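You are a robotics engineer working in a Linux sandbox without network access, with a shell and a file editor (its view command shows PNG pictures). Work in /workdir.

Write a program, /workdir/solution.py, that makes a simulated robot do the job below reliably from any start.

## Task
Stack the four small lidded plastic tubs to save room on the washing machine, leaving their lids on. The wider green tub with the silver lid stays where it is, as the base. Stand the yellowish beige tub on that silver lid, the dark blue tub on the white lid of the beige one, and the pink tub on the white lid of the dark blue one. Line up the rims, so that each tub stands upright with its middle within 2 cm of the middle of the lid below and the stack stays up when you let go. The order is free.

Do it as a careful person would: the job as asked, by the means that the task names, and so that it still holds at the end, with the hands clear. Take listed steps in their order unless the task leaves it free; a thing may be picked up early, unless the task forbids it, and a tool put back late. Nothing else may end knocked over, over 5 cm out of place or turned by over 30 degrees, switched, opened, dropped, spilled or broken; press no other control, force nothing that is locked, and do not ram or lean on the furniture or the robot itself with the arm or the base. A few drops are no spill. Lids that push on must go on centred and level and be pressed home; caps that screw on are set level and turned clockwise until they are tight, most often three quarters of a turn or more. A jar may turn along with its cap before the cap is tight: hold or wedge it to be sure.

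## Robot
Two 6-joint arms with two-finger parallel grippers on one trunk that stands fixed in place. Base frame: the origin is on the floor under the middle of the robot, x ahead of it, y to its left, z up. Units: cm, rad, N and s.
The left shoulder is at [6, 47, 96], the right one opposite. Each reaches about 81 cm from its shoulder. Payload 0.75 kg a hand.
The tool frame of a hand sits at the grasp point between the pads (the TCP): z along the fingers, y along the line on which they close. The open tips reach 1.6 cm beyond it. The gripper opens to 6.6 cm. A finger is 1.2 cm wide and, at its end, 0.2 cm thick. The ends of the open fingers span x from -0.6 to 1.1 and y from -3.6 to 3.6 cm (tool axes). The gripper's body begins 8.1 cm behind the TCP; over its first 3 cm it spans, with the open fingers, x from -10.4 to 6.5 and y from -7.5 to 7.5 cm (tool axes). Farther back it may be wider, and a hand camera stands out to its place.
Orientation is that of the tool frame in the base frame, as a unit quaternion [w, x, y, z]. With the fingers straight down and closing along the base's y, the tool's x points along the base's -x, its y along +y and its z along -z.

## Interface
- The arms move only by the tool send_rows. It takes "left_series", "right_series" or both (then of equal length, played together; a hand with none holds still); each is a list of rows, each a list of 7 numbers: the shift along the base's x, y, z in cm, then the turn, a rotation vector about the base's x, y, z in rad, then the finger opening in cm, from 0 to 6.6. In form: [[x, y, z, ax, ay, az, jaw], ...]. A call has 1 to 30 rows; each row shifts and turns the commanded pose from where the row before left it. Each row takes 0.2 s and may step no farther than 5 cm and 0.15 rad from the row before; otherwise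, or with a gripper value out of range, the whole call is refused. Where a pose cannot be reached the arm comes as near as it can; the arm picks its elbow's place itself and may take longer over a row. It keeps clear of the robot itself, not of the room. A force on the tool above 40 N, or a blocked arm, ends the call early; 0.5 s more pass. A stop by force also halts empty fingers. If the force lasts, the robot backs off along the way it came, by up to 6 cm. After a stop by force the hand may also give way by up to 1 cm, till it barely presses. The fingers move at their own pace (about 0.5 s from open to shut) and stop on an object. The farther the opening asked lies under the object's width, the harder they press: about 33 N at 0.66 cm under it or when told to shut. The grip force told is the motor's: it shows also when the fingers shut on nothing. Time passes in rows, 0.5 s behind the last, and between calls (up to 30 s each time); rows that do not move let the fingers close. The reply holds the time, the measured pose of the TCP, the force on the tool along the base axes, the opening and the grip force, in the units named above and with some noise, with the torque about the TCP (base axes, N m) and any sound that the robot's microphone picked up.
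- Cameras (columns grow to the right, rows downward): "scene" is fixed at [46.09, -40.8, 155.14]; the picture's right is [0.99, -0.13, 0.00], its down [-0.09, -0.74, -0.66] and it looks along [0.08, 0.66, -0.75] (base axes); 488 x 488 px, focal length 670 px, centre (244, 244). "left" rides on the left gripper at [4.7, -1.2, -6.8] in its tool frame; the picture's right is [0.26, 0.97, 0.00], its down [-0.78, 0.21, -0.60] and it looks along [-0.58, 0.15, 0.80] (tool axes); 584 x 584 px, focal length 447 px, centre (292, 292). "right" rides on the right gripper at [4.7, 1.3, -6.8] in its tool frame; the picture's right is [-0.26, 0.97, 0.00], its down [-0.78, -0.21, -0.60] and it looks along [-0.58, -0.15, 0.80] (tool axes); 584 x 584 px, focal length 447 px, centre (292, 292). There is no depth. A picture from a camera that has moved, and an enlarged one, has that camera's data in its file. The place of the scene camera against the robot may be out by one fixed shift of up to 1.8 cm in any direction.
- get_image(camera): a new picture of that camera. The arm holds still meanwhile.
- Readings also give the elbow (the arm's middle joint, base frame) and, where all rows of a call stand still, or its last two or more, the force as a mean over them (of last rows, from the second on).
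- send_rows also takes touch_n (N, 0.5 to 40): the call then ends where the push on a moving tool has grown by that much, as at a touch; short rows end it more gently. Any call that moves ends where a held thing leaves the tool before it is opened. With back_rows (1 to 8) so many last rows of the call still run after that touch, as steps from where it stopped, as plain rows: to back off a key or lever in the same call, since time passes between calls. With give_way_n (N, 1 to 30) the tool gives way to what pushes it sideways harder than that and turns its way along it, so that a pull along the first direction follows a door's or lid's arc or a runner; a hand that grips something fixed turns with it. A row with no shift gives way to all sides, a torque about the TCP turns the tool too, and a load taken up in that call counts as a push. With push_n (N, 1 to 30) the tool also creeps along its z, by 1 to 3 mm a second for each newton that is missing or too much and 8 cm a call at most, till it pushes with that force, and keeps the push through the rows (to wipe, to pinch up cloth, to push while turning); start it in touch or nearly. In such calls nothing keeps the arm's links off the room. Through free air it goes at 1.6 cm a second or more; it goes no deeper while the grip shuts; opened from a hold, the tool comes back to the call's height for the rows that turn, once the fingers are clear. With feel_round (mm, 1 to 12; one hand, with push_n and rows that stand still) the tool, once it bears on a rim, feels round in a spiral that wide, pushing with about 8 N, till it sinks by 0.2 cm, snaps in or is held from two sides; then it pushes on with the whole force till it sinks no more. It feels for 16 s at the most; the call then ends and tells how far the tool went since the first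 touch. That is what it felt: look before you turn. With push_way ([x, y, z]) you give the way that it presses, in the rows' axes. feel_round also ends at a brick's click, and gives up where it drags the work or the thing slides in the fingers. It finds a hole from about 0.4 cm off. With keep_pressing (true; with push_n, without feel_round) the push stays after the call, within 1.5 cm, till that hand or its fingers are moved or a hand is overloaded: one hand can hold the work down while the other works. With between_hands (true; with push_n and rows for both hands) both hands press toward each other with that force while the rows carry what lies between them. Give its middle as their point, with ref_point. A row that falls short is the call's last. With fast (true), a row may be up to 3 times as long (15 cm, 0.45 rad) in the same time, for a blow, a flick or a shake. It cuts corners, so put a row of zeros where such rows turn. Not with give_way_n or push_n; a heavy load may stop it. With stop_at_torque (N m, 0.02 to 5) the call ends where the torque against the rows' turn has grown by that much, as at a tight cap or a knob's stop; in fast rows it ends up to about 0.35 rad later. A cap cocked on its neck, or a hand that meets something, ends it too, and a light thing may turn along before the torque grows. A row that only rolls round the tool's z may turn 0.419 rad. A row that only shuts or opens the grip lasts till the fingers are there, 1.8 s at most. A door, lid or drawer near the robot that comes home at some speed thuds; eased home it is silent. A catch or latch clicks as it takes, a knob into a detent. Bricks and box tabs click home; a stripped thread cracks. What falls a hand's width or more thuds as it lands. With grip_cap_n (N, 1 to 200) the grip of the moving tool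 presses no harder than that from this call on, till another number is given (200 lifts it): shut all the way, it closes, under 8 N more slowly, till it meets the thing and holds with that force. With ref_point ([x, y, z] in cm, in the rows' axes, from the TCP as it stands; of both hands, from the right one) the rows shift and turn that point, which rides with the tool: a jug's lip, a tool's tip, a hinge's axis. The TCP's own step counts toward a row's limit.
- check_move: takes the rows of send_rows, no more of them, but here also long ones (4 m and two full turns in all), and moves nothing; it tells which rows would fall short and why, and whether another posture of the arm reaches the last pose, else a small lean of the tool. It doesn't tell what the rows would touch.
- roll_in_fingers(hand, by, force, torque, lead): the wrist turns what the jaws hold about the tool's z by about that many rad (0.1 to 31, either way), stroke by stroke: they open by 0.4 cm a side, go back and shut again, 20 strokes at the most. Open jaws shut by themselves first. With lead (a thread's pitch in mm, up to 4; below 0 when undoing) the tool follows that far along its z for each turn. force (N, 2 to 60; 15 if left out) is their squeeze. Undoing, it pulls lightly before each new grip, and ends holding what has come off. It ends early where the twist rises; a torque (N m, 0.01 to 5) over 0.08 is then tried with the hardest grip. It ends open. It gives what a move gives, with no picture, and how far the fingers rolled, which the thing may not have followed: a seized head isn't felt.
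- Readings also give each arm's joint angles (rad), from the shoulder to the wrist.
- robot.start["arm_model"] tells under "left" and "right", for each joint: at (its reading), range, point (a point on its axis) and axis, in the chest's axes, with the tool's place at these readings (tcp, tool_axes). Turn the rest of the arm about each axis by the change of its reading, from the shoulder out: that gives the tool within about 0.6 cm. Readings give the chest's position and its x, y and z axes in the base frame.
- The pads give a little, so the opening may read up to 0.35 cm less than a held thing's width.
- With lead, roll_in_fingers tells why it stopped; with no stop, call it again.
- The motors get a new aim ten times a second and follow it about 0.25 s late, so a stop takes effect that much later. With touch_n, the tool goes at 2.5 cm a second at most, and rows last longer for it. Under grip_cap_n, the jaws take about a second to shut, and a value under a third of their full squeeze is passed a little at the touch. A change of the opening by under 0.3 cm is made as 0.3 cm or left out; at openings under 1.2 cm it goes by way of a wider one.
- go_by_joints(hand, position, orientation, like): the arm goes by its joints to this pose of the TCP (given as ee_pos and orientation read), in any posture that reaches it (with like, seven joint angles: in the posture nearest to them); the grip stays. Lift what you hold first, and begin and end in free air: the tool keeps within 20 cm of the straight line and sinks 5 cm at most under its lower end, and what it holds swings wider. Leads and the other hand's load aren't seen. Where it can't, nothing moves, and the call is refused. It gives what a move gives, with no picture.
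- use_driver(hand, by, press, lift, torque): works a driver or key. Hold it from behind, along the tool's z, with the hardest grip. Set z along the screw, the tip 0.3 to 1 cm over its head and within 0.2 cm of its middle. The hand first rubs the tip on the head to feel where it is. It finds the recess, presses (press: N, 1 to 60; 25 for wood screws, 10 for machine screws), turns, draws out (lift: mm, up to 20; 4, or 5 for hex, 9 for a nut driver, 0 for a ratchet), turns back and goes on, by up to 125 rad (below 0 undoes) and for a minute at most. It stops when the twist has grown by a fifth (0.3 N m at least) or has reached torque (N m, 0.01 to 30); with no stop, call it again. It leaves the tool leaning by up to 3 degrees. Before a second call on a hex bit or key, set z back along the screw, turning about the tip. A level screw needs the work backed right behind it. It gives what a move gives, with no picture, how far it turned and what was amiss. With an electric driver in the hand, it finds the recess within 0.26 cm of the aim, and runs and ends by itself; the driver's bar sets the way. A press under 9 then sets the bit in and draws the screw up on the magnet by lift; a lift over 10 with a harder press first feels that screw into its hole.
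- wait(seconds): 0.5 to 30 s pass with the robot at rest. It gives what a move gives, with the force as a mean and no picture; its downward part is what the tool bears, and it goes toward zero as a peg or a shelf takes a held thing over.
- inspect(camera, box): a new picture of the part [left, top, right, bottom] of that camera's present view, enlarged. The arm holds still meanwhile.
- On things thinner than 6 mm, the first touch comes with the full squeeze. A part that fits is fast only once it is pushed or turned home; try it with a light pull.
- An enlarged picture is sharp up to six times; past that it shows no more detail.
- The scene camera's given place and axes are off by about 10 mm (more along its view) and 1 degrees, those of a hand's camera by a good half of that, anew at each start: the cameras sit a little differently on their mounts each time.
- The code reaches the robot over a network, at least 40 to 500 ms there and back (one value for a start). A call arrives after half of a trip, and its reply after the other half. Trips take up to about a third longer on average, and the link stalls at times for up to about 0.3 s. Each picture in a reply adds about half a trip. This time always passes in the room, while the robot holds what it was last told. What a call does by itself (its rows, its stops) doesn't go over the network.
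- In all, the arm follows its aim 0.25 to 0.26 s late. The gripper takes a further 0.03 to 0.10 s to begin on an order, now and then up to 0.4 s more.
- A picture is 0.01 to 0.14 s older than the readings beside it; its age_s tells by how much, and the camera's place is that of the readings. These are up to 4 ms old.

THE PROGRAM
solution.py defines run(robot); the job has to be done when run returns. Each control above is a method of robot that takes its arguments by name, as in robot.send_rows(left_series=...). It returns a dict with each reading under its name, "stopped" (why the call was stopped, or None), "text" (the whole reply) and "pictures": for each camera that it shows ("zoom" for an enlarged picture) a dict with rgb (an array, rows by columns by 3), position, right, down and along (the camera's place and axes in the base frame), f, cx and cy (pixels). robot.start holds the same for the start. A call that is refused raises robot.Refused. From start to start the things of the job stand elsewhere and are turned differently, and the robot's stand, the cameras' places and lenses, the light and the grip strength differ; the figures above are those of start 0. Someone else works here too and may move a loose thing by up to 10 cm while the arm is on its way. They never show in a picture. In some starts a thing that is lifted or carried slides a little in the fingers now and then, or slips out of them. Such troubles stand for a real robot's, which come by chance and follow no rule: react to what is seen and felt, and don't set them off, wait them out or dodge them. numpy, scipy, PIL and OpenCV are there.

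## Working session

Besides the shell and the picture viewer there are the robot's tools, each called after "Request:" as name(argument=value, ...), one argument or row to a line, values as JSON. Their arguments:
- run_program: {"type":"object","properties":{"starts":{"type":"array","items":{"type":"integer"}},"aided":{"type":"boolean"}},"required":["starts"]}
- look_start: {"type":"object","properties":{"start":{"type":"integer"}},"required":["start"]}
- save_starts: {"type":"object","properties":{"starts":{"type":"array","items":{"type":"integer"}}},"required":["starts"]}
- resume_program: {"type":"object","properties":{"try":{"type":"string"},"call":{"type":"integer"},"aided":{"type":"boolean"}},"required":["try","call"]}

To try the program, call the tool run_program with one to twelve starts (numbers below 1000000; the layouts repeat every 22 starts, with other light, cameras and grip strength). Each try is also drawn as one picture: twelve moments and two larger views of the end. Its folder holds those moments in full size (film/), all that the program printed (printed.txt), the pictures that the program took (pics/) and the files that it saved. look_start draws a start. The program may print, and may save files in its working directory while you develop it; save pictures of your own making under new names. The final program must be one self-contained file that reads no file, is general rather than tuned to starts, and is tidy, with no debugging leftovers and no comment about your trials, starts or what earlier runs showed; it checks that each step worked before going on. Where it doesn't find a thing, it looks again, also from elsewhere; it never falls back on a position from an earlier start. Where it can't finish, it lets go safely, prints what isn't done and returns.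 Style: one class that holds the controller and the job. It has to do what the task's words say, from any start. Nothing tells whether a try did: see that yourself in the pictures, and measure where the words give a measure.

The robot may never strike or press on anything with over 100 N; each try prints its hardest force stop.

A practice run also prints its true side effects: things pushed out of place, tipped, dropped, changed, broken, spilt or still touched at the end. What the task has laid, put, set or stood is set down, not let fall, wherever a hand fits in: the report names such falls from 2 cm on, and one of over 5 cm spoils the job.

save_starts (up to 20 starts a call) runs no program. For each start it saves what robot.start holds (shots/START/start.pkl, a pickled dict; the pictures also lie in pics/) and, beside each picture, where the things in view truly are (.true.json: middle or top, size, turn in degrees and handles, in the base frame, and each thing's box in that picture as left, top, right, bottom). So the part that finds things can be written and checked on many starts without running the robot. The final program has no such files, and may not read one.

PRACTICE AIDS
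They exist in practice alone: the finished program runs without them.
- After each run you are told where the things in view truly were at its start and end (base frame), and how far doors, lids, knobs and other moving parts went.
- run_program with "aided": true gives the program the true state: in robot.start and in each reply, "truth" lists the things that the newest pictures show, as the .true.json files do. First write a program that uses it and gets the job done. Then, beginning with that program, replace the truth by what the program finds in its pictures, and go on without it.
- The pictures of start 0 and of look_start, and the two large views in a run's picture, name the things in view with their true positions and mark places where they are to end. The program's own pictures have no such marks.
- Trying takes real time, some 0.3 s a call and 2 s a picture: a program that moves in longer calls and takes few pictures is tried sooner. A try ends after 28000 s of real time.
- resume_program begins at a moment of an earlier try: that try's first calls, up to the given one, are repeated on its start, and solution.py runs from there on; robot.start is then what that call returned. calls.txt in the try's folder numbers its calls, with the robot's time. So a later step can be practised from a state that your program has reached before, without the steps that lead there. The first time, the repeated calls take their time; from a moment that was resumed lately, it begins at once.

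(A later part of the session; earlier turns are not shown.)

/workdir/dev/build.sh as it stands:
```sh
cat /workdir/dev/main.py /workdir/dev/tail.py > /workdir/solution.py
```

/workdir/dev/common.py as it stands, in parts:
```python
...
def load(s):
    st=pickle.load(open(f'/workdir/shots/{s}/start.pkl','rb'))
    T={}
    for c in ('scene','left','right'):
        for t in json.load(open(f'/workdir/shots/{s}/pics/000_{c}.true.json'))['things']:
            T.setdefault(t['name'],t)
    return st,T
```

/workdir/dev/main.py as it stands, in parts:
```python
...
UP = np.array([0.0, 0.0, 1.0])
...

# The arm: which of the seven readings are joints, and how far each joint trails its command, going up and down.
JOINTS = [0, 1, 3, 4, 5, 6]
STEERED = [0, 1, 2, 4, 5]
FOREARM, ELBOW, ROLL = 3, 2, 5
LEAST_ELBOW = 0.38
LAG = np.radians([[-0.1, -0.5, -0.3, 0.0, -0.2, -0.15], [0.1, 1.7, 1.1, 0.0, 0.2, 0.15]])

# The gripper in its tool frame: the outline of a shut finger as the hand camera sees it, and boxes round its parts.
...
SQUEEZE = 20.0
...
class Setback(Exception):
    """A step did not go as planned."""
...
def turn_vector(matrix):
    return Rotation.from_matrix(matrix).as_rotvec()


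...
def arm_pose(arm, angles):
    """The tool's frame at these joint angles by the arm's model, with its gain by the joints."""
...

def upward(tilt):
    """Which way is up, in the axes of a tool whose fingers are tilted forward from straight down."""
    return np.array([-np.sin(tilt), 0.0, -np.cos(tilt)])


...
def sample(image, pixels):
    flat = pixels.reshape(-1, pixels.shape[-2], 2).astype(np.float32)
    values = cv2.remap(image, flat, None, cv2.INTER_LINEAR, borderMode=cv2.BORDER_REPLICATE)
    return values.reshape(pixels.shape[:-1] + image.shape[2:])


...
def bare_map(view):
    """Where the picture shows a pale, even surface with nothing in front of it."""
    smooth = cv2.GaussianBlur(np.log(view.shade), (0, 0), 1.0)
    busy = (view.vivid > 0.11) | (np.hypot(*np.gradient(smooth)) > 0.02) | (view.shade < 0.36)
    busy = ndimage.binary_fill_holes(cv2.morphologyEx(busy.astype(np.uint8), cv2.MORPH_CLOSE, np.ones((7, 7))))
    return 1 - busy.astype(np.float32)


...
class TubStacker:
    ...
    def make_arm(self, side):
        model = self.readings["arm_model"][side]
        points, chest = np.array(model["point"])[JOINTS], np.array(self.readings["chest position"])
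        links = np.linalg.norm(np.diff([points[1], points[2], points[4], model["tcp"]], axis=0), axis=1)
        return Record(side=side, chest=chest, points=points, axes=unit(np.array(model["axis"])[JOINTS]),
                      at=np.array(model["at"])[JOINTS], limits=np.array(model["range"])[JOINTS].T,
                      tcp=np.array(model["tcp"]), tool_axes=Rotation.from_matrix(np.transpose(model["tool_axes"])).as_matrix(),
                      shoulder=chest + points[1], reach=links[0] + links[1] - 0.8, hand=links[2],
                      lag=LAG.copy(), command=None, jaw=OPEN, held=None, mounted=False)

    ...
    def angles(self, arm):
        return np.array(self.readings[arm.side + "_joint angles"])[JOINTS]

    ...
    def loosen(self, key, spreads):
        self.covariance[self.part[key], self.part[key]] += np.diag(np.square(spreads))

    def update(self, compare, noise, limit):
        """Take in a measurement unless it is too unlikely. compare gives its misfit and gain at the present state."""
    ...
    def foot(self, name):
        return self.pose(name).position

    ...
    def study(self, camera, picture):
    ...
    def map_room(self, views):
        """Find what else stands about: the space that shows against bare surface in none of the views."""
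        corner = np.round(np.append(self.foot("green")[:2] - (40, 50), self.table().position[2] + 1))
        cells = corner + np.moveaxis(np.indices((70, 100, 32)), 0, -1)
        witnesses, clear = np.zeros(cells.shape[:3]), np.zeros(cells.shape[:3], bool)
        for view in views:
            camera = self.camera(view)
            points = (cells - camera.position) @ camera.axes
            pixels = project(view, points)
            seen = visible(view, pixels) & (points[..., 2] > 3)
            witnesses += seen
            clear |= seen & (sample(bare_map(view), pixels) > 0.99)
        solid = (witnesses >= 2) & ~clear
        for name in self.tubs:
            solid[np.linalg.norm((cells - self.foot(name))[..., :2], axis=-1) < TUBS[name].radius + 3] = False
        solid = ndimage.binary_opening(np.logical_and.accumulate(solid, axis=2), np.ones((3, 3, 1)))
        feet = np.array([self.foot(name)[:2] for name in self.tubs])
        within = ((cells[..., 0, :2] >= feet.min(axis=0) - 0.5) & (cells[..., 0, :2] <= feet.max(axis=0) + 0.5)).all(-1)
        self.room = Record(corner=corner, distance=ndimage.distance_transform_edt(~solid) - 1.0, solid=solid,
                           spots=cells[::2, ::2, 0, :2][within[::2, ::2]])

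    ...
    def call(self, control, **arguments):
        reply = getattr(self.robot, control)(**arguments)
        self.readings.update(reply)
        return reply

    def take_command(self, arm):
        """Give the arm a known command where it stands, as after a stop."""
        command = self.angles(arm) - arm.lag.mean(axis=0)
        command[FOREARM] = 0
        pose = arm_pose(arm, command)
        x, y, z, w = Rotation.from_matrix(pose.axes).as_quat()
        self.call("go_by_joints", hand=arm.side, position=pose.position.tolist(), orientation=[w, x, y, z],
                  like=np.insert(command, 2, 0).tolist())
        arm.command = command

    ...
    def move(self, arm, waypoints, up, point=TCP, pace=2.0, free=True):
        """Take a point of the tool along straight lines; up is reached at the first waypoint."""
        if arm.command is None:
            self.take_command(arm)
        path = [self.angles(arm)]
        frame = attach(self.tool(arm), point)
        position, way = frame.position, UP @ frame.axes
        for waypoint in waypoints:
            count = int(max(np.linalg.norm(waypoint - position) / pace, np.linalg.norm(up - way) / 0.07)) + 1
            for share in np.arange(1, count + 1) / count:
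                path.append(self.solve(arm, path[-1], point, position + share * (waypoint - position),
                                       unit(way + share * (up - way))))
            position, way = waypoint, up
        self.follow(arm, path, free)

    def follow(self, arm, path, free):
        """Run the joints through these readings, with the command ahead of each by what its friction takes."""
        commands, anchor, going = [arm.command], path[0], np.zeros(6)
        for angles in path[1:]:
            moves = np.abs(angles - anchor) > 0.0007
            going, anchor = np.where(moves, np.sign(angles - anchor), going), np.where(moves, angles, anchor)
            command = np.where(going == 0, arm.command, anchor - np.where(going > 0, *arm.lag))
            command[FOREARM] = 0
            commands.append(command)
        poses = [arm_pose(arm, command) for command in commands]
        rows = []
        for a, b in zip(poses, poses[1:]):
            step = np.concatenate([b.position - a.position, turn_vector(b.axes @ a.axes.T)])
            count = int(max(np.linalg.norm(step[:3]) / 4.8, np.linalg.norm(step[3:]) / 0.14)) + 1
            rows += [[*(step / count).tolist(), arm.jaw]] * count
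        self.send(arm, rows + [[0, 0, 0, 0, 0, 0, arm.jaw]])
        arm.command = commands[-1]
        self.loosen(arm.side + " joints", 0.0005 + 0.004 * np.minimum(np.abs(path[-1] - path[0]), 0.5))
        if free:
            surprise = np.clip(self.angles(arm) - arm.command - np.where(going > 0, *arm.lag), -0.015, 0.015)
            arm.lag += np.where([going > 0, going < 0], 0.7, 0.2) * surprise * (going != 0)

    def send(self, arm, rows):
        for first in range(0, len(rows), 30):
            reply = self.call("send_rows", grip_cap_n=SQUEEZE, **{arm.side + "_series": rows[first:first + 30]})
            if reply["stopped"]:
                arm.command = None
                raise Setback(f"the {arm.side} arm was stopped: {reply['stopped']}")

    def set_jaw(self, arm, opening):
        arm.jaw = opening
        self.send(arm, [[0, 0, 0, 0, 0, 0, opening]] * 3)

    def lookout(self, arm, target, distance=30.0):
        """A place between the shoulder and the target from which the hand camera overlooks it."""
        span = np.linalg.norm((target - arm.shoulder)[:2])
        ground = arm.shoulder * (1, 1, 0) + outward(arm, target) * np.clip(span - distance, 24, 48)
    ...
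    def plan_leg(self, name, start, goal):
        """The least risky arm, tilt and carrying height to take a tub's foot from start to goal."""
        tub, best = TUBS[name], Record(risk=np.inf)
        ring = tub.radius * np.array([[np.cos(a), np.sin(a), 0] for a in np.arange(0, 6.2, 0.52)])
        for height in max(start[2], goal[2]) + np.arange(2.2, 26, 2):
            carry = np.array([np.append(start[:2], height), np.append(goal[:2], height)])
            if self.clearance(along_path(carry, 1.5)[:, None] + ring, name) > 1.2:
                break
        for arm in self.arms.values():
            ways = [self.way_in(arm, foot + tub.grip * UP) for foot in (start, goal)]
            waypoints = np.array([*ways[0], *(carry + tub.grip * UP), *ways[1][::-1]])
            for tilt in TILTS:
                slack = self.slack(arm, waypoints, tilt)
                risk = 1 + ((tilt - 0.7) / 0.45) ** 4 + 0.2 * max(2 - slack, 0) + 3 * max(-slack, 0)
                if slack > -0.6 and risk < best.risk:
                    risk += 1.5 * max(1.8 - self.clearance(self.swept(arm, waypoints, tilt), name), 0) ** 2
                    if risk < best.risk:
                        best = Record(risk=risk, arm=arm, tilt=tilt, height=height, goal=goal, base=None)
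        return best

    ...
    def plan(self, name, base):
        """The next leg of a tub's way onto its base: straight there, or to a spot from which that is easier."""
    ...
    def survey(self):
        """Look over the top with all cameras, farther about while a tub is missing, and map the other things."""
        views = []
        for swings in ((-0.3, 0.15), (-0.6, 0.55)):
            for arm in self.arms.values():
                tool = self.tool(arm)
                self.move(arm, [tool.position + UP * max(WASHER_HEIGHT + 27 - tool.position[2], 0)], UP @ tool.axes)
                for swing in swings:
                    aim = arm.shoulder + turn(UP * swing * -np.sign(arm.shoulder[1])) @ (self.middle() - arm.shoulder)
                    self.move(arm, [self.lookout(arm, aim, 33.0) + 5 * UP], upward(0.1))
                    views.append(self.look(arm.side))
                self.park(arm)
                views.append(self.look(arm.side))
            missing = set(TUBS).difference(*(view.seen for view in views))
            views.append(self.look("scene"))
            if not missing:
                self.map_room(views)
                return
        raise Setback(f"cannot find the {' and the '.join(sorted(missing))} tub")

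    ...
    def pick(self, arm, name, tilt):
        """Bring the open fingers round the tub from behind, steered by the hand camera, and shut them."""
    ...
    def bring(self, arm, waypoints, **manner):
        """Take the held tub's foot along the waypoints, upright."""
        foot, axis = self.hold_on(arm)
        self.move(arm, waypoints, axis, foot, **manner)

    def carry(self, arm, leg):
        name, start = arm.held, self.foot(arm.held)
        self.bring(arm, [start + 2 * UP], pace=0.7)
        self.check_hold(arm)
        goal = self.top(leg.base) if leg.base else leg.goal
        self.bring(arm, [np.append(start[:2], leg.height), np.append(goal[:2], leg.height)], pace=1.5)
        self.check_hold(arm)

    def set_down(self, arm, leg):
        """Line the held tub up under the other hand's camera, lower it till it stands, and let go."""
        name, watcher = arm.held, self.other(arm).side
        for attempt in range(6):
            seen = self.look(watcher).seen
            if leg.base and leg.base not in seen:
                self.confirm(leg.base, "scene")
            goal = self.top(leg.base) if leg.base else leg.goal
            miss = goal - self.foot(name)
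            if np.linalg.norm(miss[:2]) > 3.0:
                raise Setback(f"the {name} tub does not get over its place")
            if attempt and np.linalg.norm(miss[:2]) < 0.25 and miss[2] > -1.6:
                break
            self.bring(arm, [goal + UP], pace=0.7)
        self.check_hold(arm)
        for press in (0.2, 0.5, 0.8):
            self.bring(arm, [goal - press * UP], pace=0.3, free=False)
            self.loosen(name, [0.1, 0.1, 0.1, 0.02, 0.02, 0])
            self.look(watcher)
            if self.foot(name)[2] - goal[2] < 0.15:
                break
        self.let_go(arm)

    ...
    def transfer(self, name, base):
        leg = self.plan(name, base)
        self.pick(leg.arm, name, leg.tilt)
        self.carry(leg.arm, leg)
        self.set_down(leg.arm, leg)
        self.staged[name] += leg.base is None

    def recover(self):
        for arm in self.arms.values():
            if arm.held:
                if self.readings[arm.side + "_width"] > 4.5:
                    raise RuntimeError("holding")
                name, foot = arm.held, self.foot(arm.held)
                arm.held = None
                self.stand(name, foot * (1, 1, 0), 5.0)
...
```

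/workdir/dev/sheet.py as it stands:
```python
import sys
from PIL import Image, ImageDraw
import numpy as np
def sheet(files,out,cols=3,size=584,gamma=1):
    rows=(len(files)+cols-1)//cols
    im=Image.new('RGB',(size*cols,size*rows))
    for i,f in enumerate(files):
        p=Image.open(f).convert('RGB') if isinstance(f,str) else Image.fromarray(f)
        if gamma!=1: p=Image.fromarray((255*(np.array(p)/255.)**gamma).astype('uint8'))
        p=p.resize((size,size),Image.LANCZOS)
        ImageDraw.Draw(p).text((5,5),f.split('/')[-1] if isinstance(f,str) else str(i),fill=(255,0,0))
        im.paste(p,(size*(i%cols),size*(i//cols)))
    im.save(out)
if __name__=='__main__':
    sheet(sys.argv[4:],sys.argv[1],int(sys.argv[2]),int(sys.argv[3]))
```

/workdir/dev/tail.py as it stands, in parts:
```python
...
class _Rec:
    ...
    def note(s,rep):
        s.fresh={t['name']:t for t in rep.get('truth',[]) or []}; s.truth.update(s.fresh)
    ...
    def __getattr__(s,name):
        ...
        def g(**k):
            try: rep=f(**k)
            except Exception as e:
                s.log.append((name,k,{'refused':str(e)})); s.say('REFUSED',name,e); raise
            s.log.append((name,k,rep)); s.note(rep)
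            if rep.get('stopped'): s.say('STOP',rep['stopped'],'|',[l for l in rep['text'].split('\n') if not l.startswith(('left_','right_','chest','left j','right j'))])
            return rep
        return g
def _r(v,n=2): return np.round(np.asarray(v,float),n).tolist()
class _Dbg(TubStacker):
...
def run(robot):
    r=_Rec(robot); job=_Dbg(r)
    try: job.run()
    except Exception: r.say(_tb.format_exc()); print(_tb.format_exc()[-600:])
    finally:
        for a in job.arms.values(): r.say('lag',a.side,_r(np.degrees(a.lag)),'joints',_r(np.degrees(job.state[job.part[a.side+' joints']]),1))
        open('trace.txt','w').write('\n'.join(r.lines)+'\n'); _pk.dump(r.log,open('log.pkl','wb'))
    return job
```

```bash
cd /workdir/dev; cat > replay.py <<'E'
import sys,pickle,os,importlib.util
sys.path.insert(0,'/workdir/dev')
import numpy as np
class End(Exception): pass
class Stub:
    class Refused(Exception): pass
    def __init__(s,L,upto=None): s.L=L; s.i=0; s.start=L[0][2]; s.upto=upto or len(L)
    def __getattr__(s,name):
        def g(**k):
            s.i+=1
            if s.i>=s.upto: raise End()
            n,kk,r=s.L[s.i]
            if n!=name or kk.get('camera')!=k.get('camera'): raise End(f'diverged at {s.i}: {n} vs {name}')
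            return r
        return g
def module():
    src=open('/workdir/dev/main.py').read()+open('/workdir/dev/tail.py').read()
    import types; m=types.ModuleType('sol'); exec(compile(src,'sol','exec'),m.__dict__); return m
def survey_only(M,path,upto=None):
    """feed the pictures of the survey to the filter, whatever the moves were"""
    L=pickle.load(open(path,'rb')); r=M._Rec(Stub(L)); j=M._Dbg(r); views=[]
    for i,(n,k,rep) in enumerate(L[1:],1):
        r.note(rep); r.log.append(None)
        if n in('get_image','inspect'):
            views.append(j.study(k['camera'],list(rep['pictures'].values())[0]))
            if n=='inspect' and upto is None or i==upto: break
        else:
            old={s:j.angles(a) for s,a in j.arms.items()}; j.readings.update(rep)
            for s,a in j.arms.items():
                if s+'_series' in k: j.loosen(s+' joints',0.0005+0.004*np.minimum(np.abs(j.angles(a)-old[s]),0.5))
    return j,views,r
E
cat > t13.py <<'E'
from replay import *
from sheet import sheet
import cv2
M=module()
j,views,r=survey_only(M,sys.argv[1]); j.map_room(views)
ims=[]
for v in views:
    b=M.bare_map(v); im=v.rgb.copy(); im[b<0.5]=im[b<0.5]*0.5+(100,0,0); im[v.free<0.5]=(0,0,90); ims.append(im.astype(np.uint8))
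h=j.room.solid.sum(axis=2); im=cv2.applyColorMap((h*10).clip(0,255).astype(np.uint8),cv2.COLORMAP_JET)[...,::-1].copy(); im[h==0]=255
im=cv2.resize(im,None,fx=6,fy=6,interpolation=cv2.INTER_NEAREST)
T={}
for n,k,rep in r._r.L:
    for t in rep.get('truth',[]) or []: T.setdefault(t['name'],t)
for n,t in T.items():
    p=(np.array(t['centre'][:2])-j.room.corner[:2]+.5)*6; cv2.circle(im,(int(p[1]),int(p[0])),int(t['size'][0]*3),(0,0,0),1)
im=np.pad(im[::-1,::-1],((0,180),(0,0),(0,0))); ims.append(im)
sheet(ims,'/workdir/dev/a.png',4,480)
E
python t13.py ../runs/005_start10/log.pkl
```

```text
Traceback (most recent call last):
  File "/workdir/dev/t13.py", line 15, in <module>
    p=(np.array(t['centre'][:2])-j.room.corner[:2]+.5)*6; cv2.circle(im,(int(p[1]),int(p[0])),int(t['size'][0]*3),(0,0,0),1)
                                                                                                  ~^^^^^^^^
KeyError: 'size'
```

View /workdir/dev/a.png

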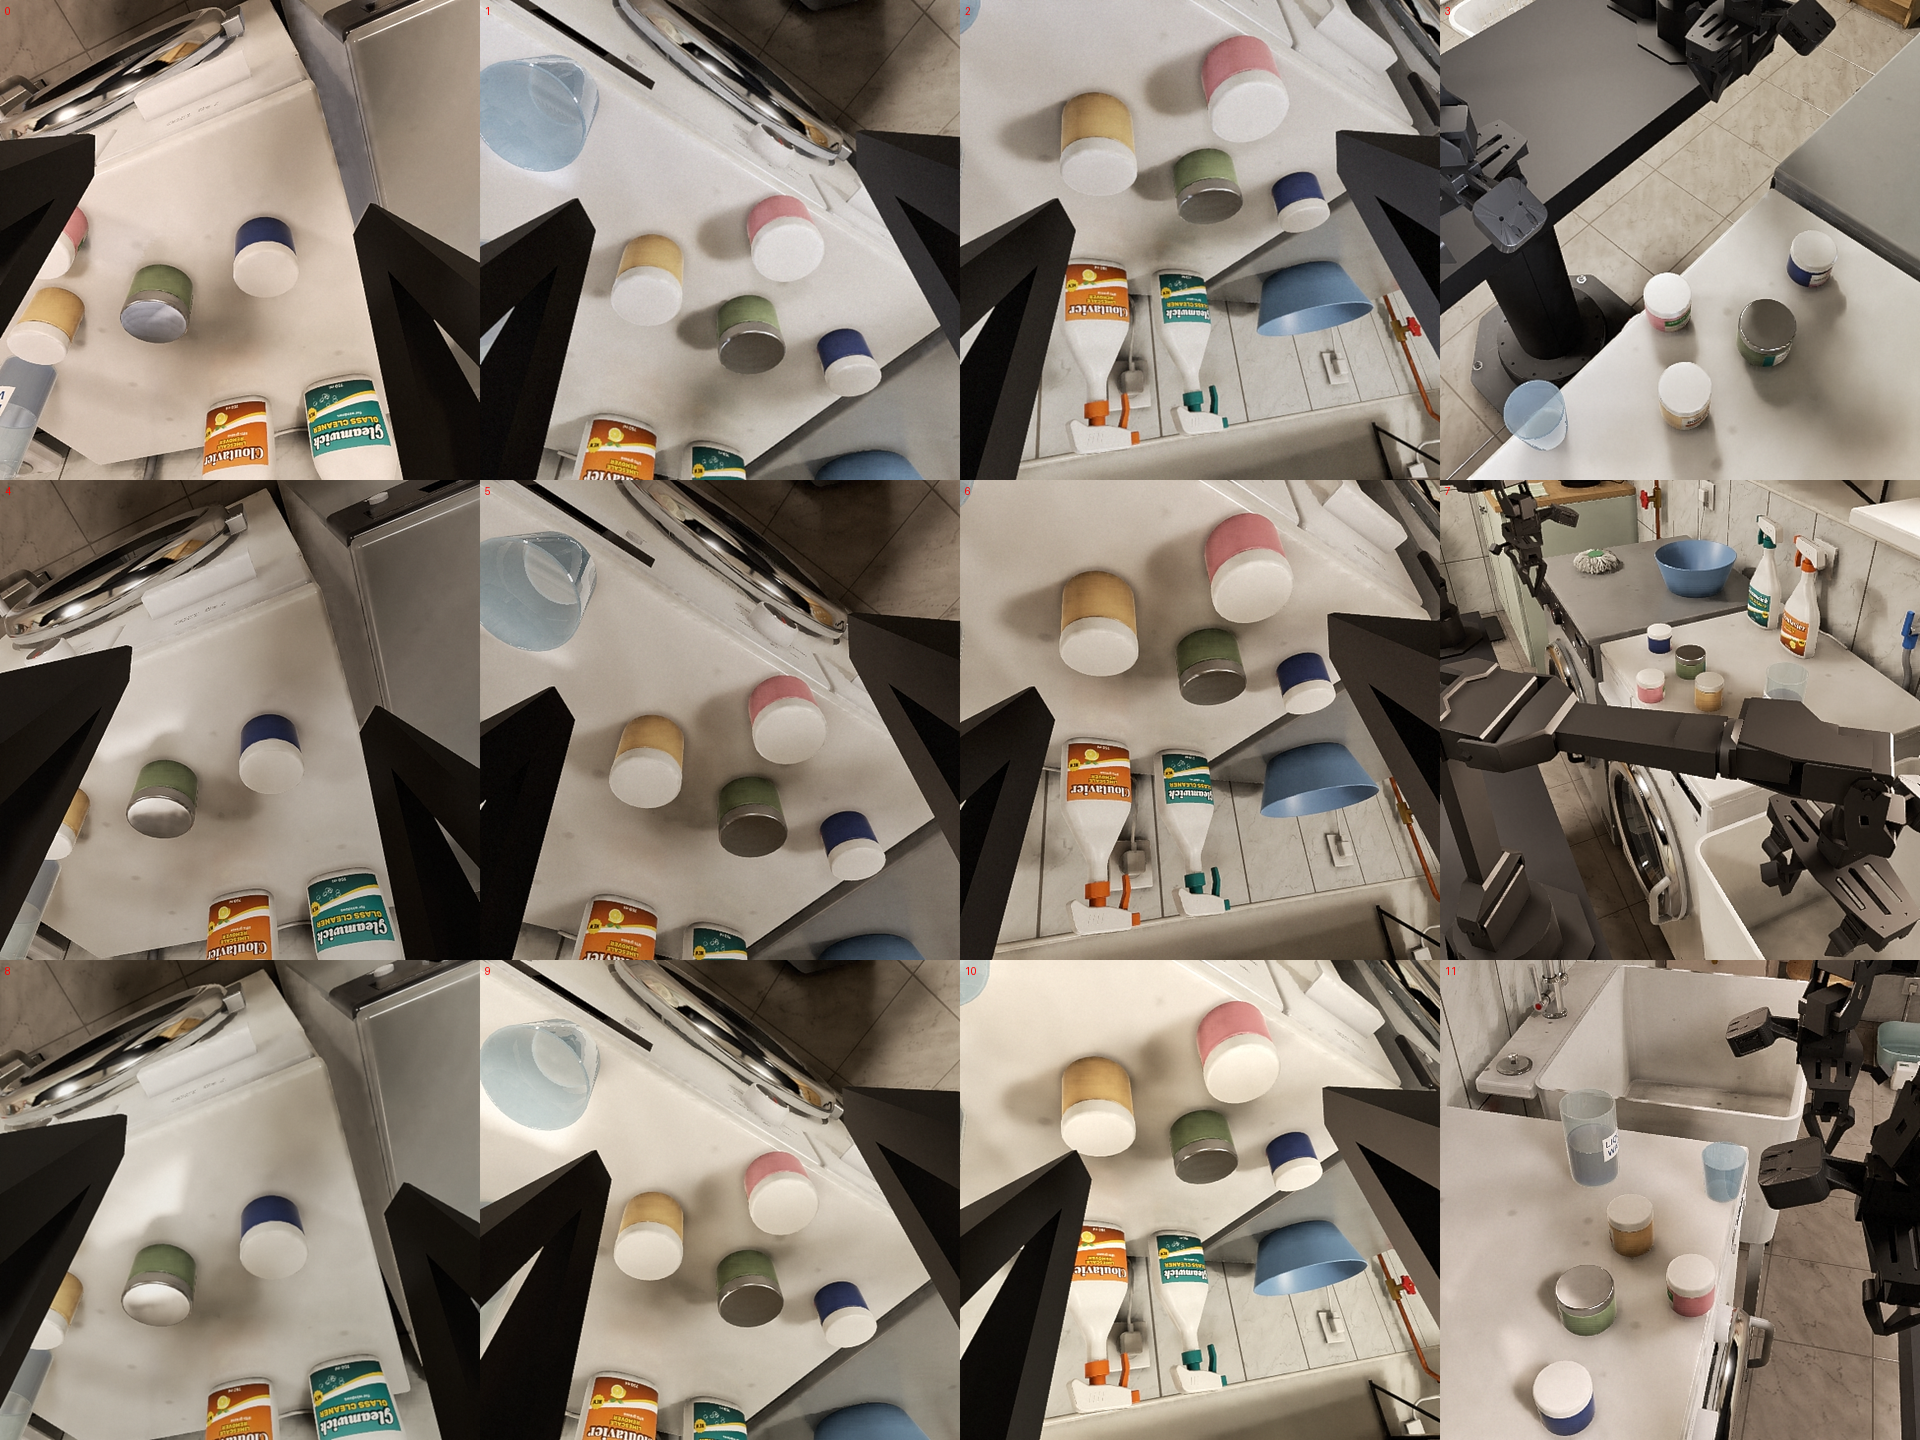

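```bash
cd /workdir/dev; sed -i "s/int(t\['size'\]\[0\]\*3)/int(t.get('size',[1])[0]*3)/; s/,4,480)/,4,400)/" t13.py; python t13.py ../runs/005_start10/log.pkl && echo ok
```

```text
ok
```

View /workdir/dev/a.png

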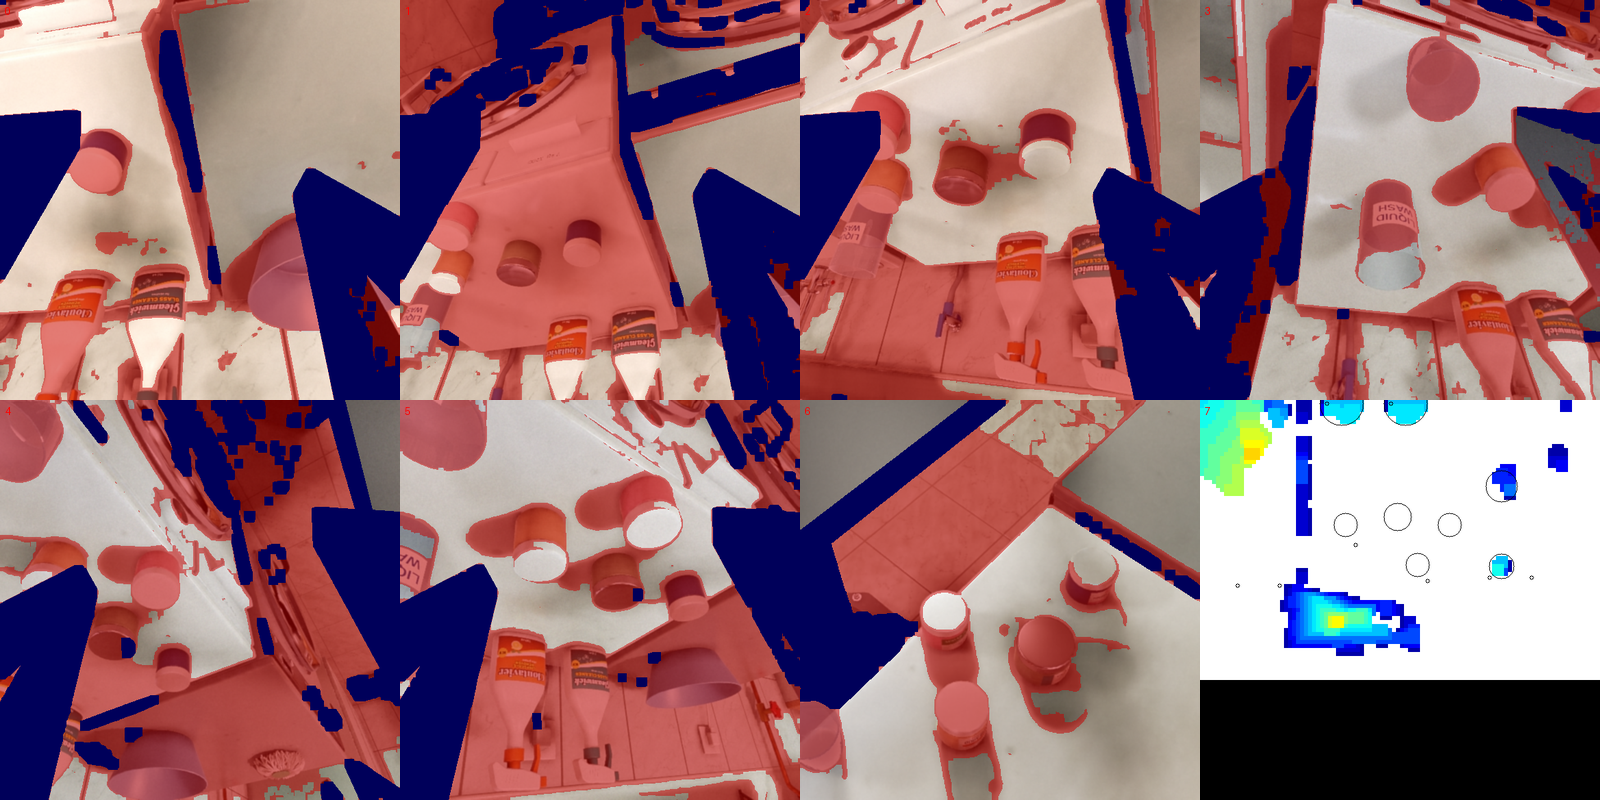

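```bash
cd /workdir/dev; python - <<'E'
s=open('main.py').read()
def rep(a,b):
    global s
    assert s.count(a)==1,(s.count(a),a)
    s=s.replace(a,b)
rep('''STEERED = [0, 1, 2, 4, 5]
FOREARM, ELBOW, ROLL = 3, 2, 5
LEAST_ELBOW = 0.38
LAG = np.radians([[-0.1, -0.5, -0.3, 0.0, -0.2, -0.15], [0.1, 1.7, 1.1, 0.0, 0.2, 0.15]])
''','''WAIST, SHOULDER, ELBOW, FOREARM, WRIST, ROLL = range(6)
LEAST_ELBOW, STRETCHED_ELBOW = 0.38, 1.0
SAG = np.radians([0.0, 0.85, 0.35, 0.0, 0.3, 0.0])
PLAY = np.radians([0.08, 0.5, 0.5, 0.0, 0.1, 0.1])
LEANING = np.radians([0.0, 1.1, 0.0, 0.0, 0.0, 0.0])
''')
rep("# The arm: which of the seven readings are joints, and how far each joint trails its command, going up and down.",
"# The arm. Each joint sags under its command and trails it by its play; both grow as the upper arm leans out.")
rep("lag=LAG.copy(),","sag=SAG.copy(), play=PLAY.copy(), going=np.zeros(6),")
rep("command = self.angles(arm) - arm.lag.mean(axis=0)","command = self.angles(arm) - trail(arm, self.angles(arm), 0)")
rep('''"""Give the arm a known command where it stands, as after a stop."""''','''"""Give the arm a known command where it stands."""''')
rep("        self.follow(arm, path, free)\n","        self.follow(arm, in_turns(path, pace / 30), free)\n")
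a=s.index("    def follow("); b=s.index("    def set_jaw(")
s=s[:a]+'''    def follow(self, arm, path, free):
        """Run the joints through these readings, with the command ahead of each by what its friction takes."""
        commands, aim, going, load = [arm.command], path[0], arm.going, np.zeros(6)
        moved = np.zeros(6, bool)
        for angles in path[1:]:
            moves = np.abs(angles - aim) > 0.0007
            moved, going = moved | moves, np.where(moves, np.sign(angles - aim), going)
            last_load, load = load, np.where(moves | (PLAY < 0.005), going, 0)
            if (load != last_load)[[SHOULDER, ELBOW]].any():
                settle = int(angles[ELBOW] < STRETCHED_ELBOW)
                commands += [commands[-1]] * settle + [aim - trail(arm, aim, load)] * (1 + settle)
            aim = np.where(moves, angles, aim)
            commands.append(aim - trail(arm, aim, load))
        commands = [arm.command] + [command * (np.arange(6) != FOREARM) for command in commands[1:]]
        poses = [arm_pose(arm, command) for command in commands]
        rows = []
        for a, b in zip(poses, poses[1:] + poses[-1:]):
            step = np.concatenate([b.position - a.position, turn_vector(b.axes @ a.axes.T)])
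            count = int(max(np.linalg.norm(step[:3]) / 4.8, np.linalg.norm(step[3:]) / 0.14)) + 1
            rows += [[*(step / count).tolist(), arm.jaw]] * count
        self.loosen(arm.side + " joints", 0.0005 + 0.004 * np.minimum(np.abs(path[-1] - path[0]), 0.5))
        self.send(arm, rows)
        if free:
            surprise = np.clip(self.angles(arm) - aim, -0.015, 0.015) * moved
            play = np.clip(arm.play - 0.25 * going * surprise * (going != arm.going), 0.4 * PLAY, 2 * PLAY)
            arm.sag, arm.play = arm.sag + 0.8 * surprise + going * (play - arm.play), play
        arm.command, arm.going = commands[-1], going

    def send(self, arm, rows):
        for first in range(0, len(rows), 30):
            reply = self.call("send_rows", grip_cap_n=SQUEEZE, **{arm.side + "_series": rows[first:first + 30]})
            if reply["stopped"]:
                arm.command = self.angles(arm) if "now the measured one" in reply["stopped"] else None
                raise Setback(f"the {arm.side} arm was {reply['stopped']}")

'''+s[b:]
rep('''def upward(tilt):''','''def trail(arm, angles, going):
    """By how much the joints' readings exceed their commands while they go this way (1, -1, or 0 at rest)."""
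    leaning = LEANING * np.sin(angles[SHOULDER] + 0.2)
    return arm.sag + leaning - going * (arm.play + leaning)


def in_turns(path, most):
    """The path with shoulder and elbow taking turns, the rising one first, where they oppose near full stretch.

    Their friction together would read as a force on the tool there that is enough to stop the arm."""
    result = [path[0]]
    for a, b in zip(path, path[1:]):
        change = b - a
        if change[SHOULDER] * change[ELBOW] < 0 and min(a[ELBOW], b[ELBOW]) < STRETCHED_ELBOW:
            count = int(abs(change[ELBOW]) / most) + 1
            rise = np.zeros(6)
            rising = SHOULDER if change[SHOULDER] < 0 else ELBOW
            rise[[rising, WRIST]] = change[rising] / count * np.array([1, -1])
            for k in range(count):
                result += [a + change * k / count + rise, a + change * (k + 1) / count]
        else:
            result.append(b)
    return result


def upward(tilt):''')
rep('''    busy = (view.vivid > 0.11) | (np.hypot(*np.gradient(smooth)) > 0.02) | (view.shade < 0.36)
    busy = ndimage.binary_fill_holes(cv2.morphologyEx(busy.astype(np.uint8), cv2.MORPH_CLOSE, np.ones((7, 7))))
    return 1 - busy.astype(np.float32)
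''','''    busy = (view.vivid > 0.11) | (np.hypot(*np.gradient(smooth)) > 0.02) | (view.shade < 0.45)
    busy = cv2.morphologyEx(busy.astype(np.uint8), cv2.MORPH_CLOSE, np.ones((11, 11)))
    _, patches, stats, _ = cv2.connectedComponentsWithStats(1 - busy)
    return ((busy == 0) & (stats[patches, cv2.CC_STAT_AREA] > 0.03 * busy.size)).astype(np.float32)
''')
rep('''            witnesses += seen
''','''            witnesses += seen & (sample(view.shade.astype(np.float32), pixels) > 0.45)
''')
rep('''        solid = ndimage.binary_opening(np.logical_and.accumulate(solid, axis=2), np.ones((3, 3, 1)))
''','''        solid = ndimage.binary_opening(solid, np.ones((3, 3, 3)))
        for level in range(1, solid.shape[2]):
            solid[..., level] &= ndimage.binary_dilation(solid[..., level - 1])
''')
rep("ndimage.distance_transform_edt(~solid) - 1.0","ndimage.distance_transform_edt(~solid) - 0.7")
rep("0.2 * max(2 - slack, 0)","0.15 * max(4 - slack, 0)")
rep("((-0.3, 0.15), (-0.6, 0.55))","((-0.2, 0.18), (-0.55, 0.55))")
rep("miss[2] > -1.6","miss[2] > -2.0")
rep("self.bring(arm, [goal + UP], pace=0.7)","self.bring(arm, [goal + 1.4 * UP], pace=1.0)")
rep('''        leg = self.plan(name, base)
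        self.pick(leg.arm, name, leg.tilt)
        self.carry(leg.arm, leg)
        self.set_down(leg.arm, leg)
        self.staged[name] += leg.base is None
''','''        leg = self.plan(name, base)
        self.pick(leg.arm, name, leg.tilt)
        back = Record(goal=self.foot(name), base=None, height=leg.height)
        self.staged[name] += leg.base is None
        for way in (leg, leg, leg, back, back):
            try:
                self.carry(leg.arm, way)
                return self.set_down(leg.arm, way)
            except Setback as setback:
                if not leg.arm.held or self.readings[leg.arm.side + "_width"] < 4.5:
                    raise
                print(f"Setback: {setback}.")
''')
rep("self.bring(arm, [start + 2 * UP], pace=0.7)","self.bring(arm, [np.append(start[:2], min(start[2] + 2, leg.height))], pace=0.7)")
rep("np.append(goal[:2], leg.height)], pace=1.5)","np.append(goal[:2], leg.height)])")
open('main.py','w').write(s)
t=open('tail.py').read()
t=t.replace("_r(np.degrees(a.lag)),","_r(np.degrees([a.sag,a.play])),")
t=t.replace("""'|',[l for l in rep['text'].split('\\n') if not l.startswith(('left_','right_','chest','left j','right j'))])""","""'|',[l for l in rep['text'].split('\\n') if not l.startswith(('left_','right_','chest','left j','right j','stopped'))])""")
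open('tail.py','w').write(t)
E
sh build.sh; python t13.py ../runs/005_start10/log.pkl && echo ok
```

```text
ok
```

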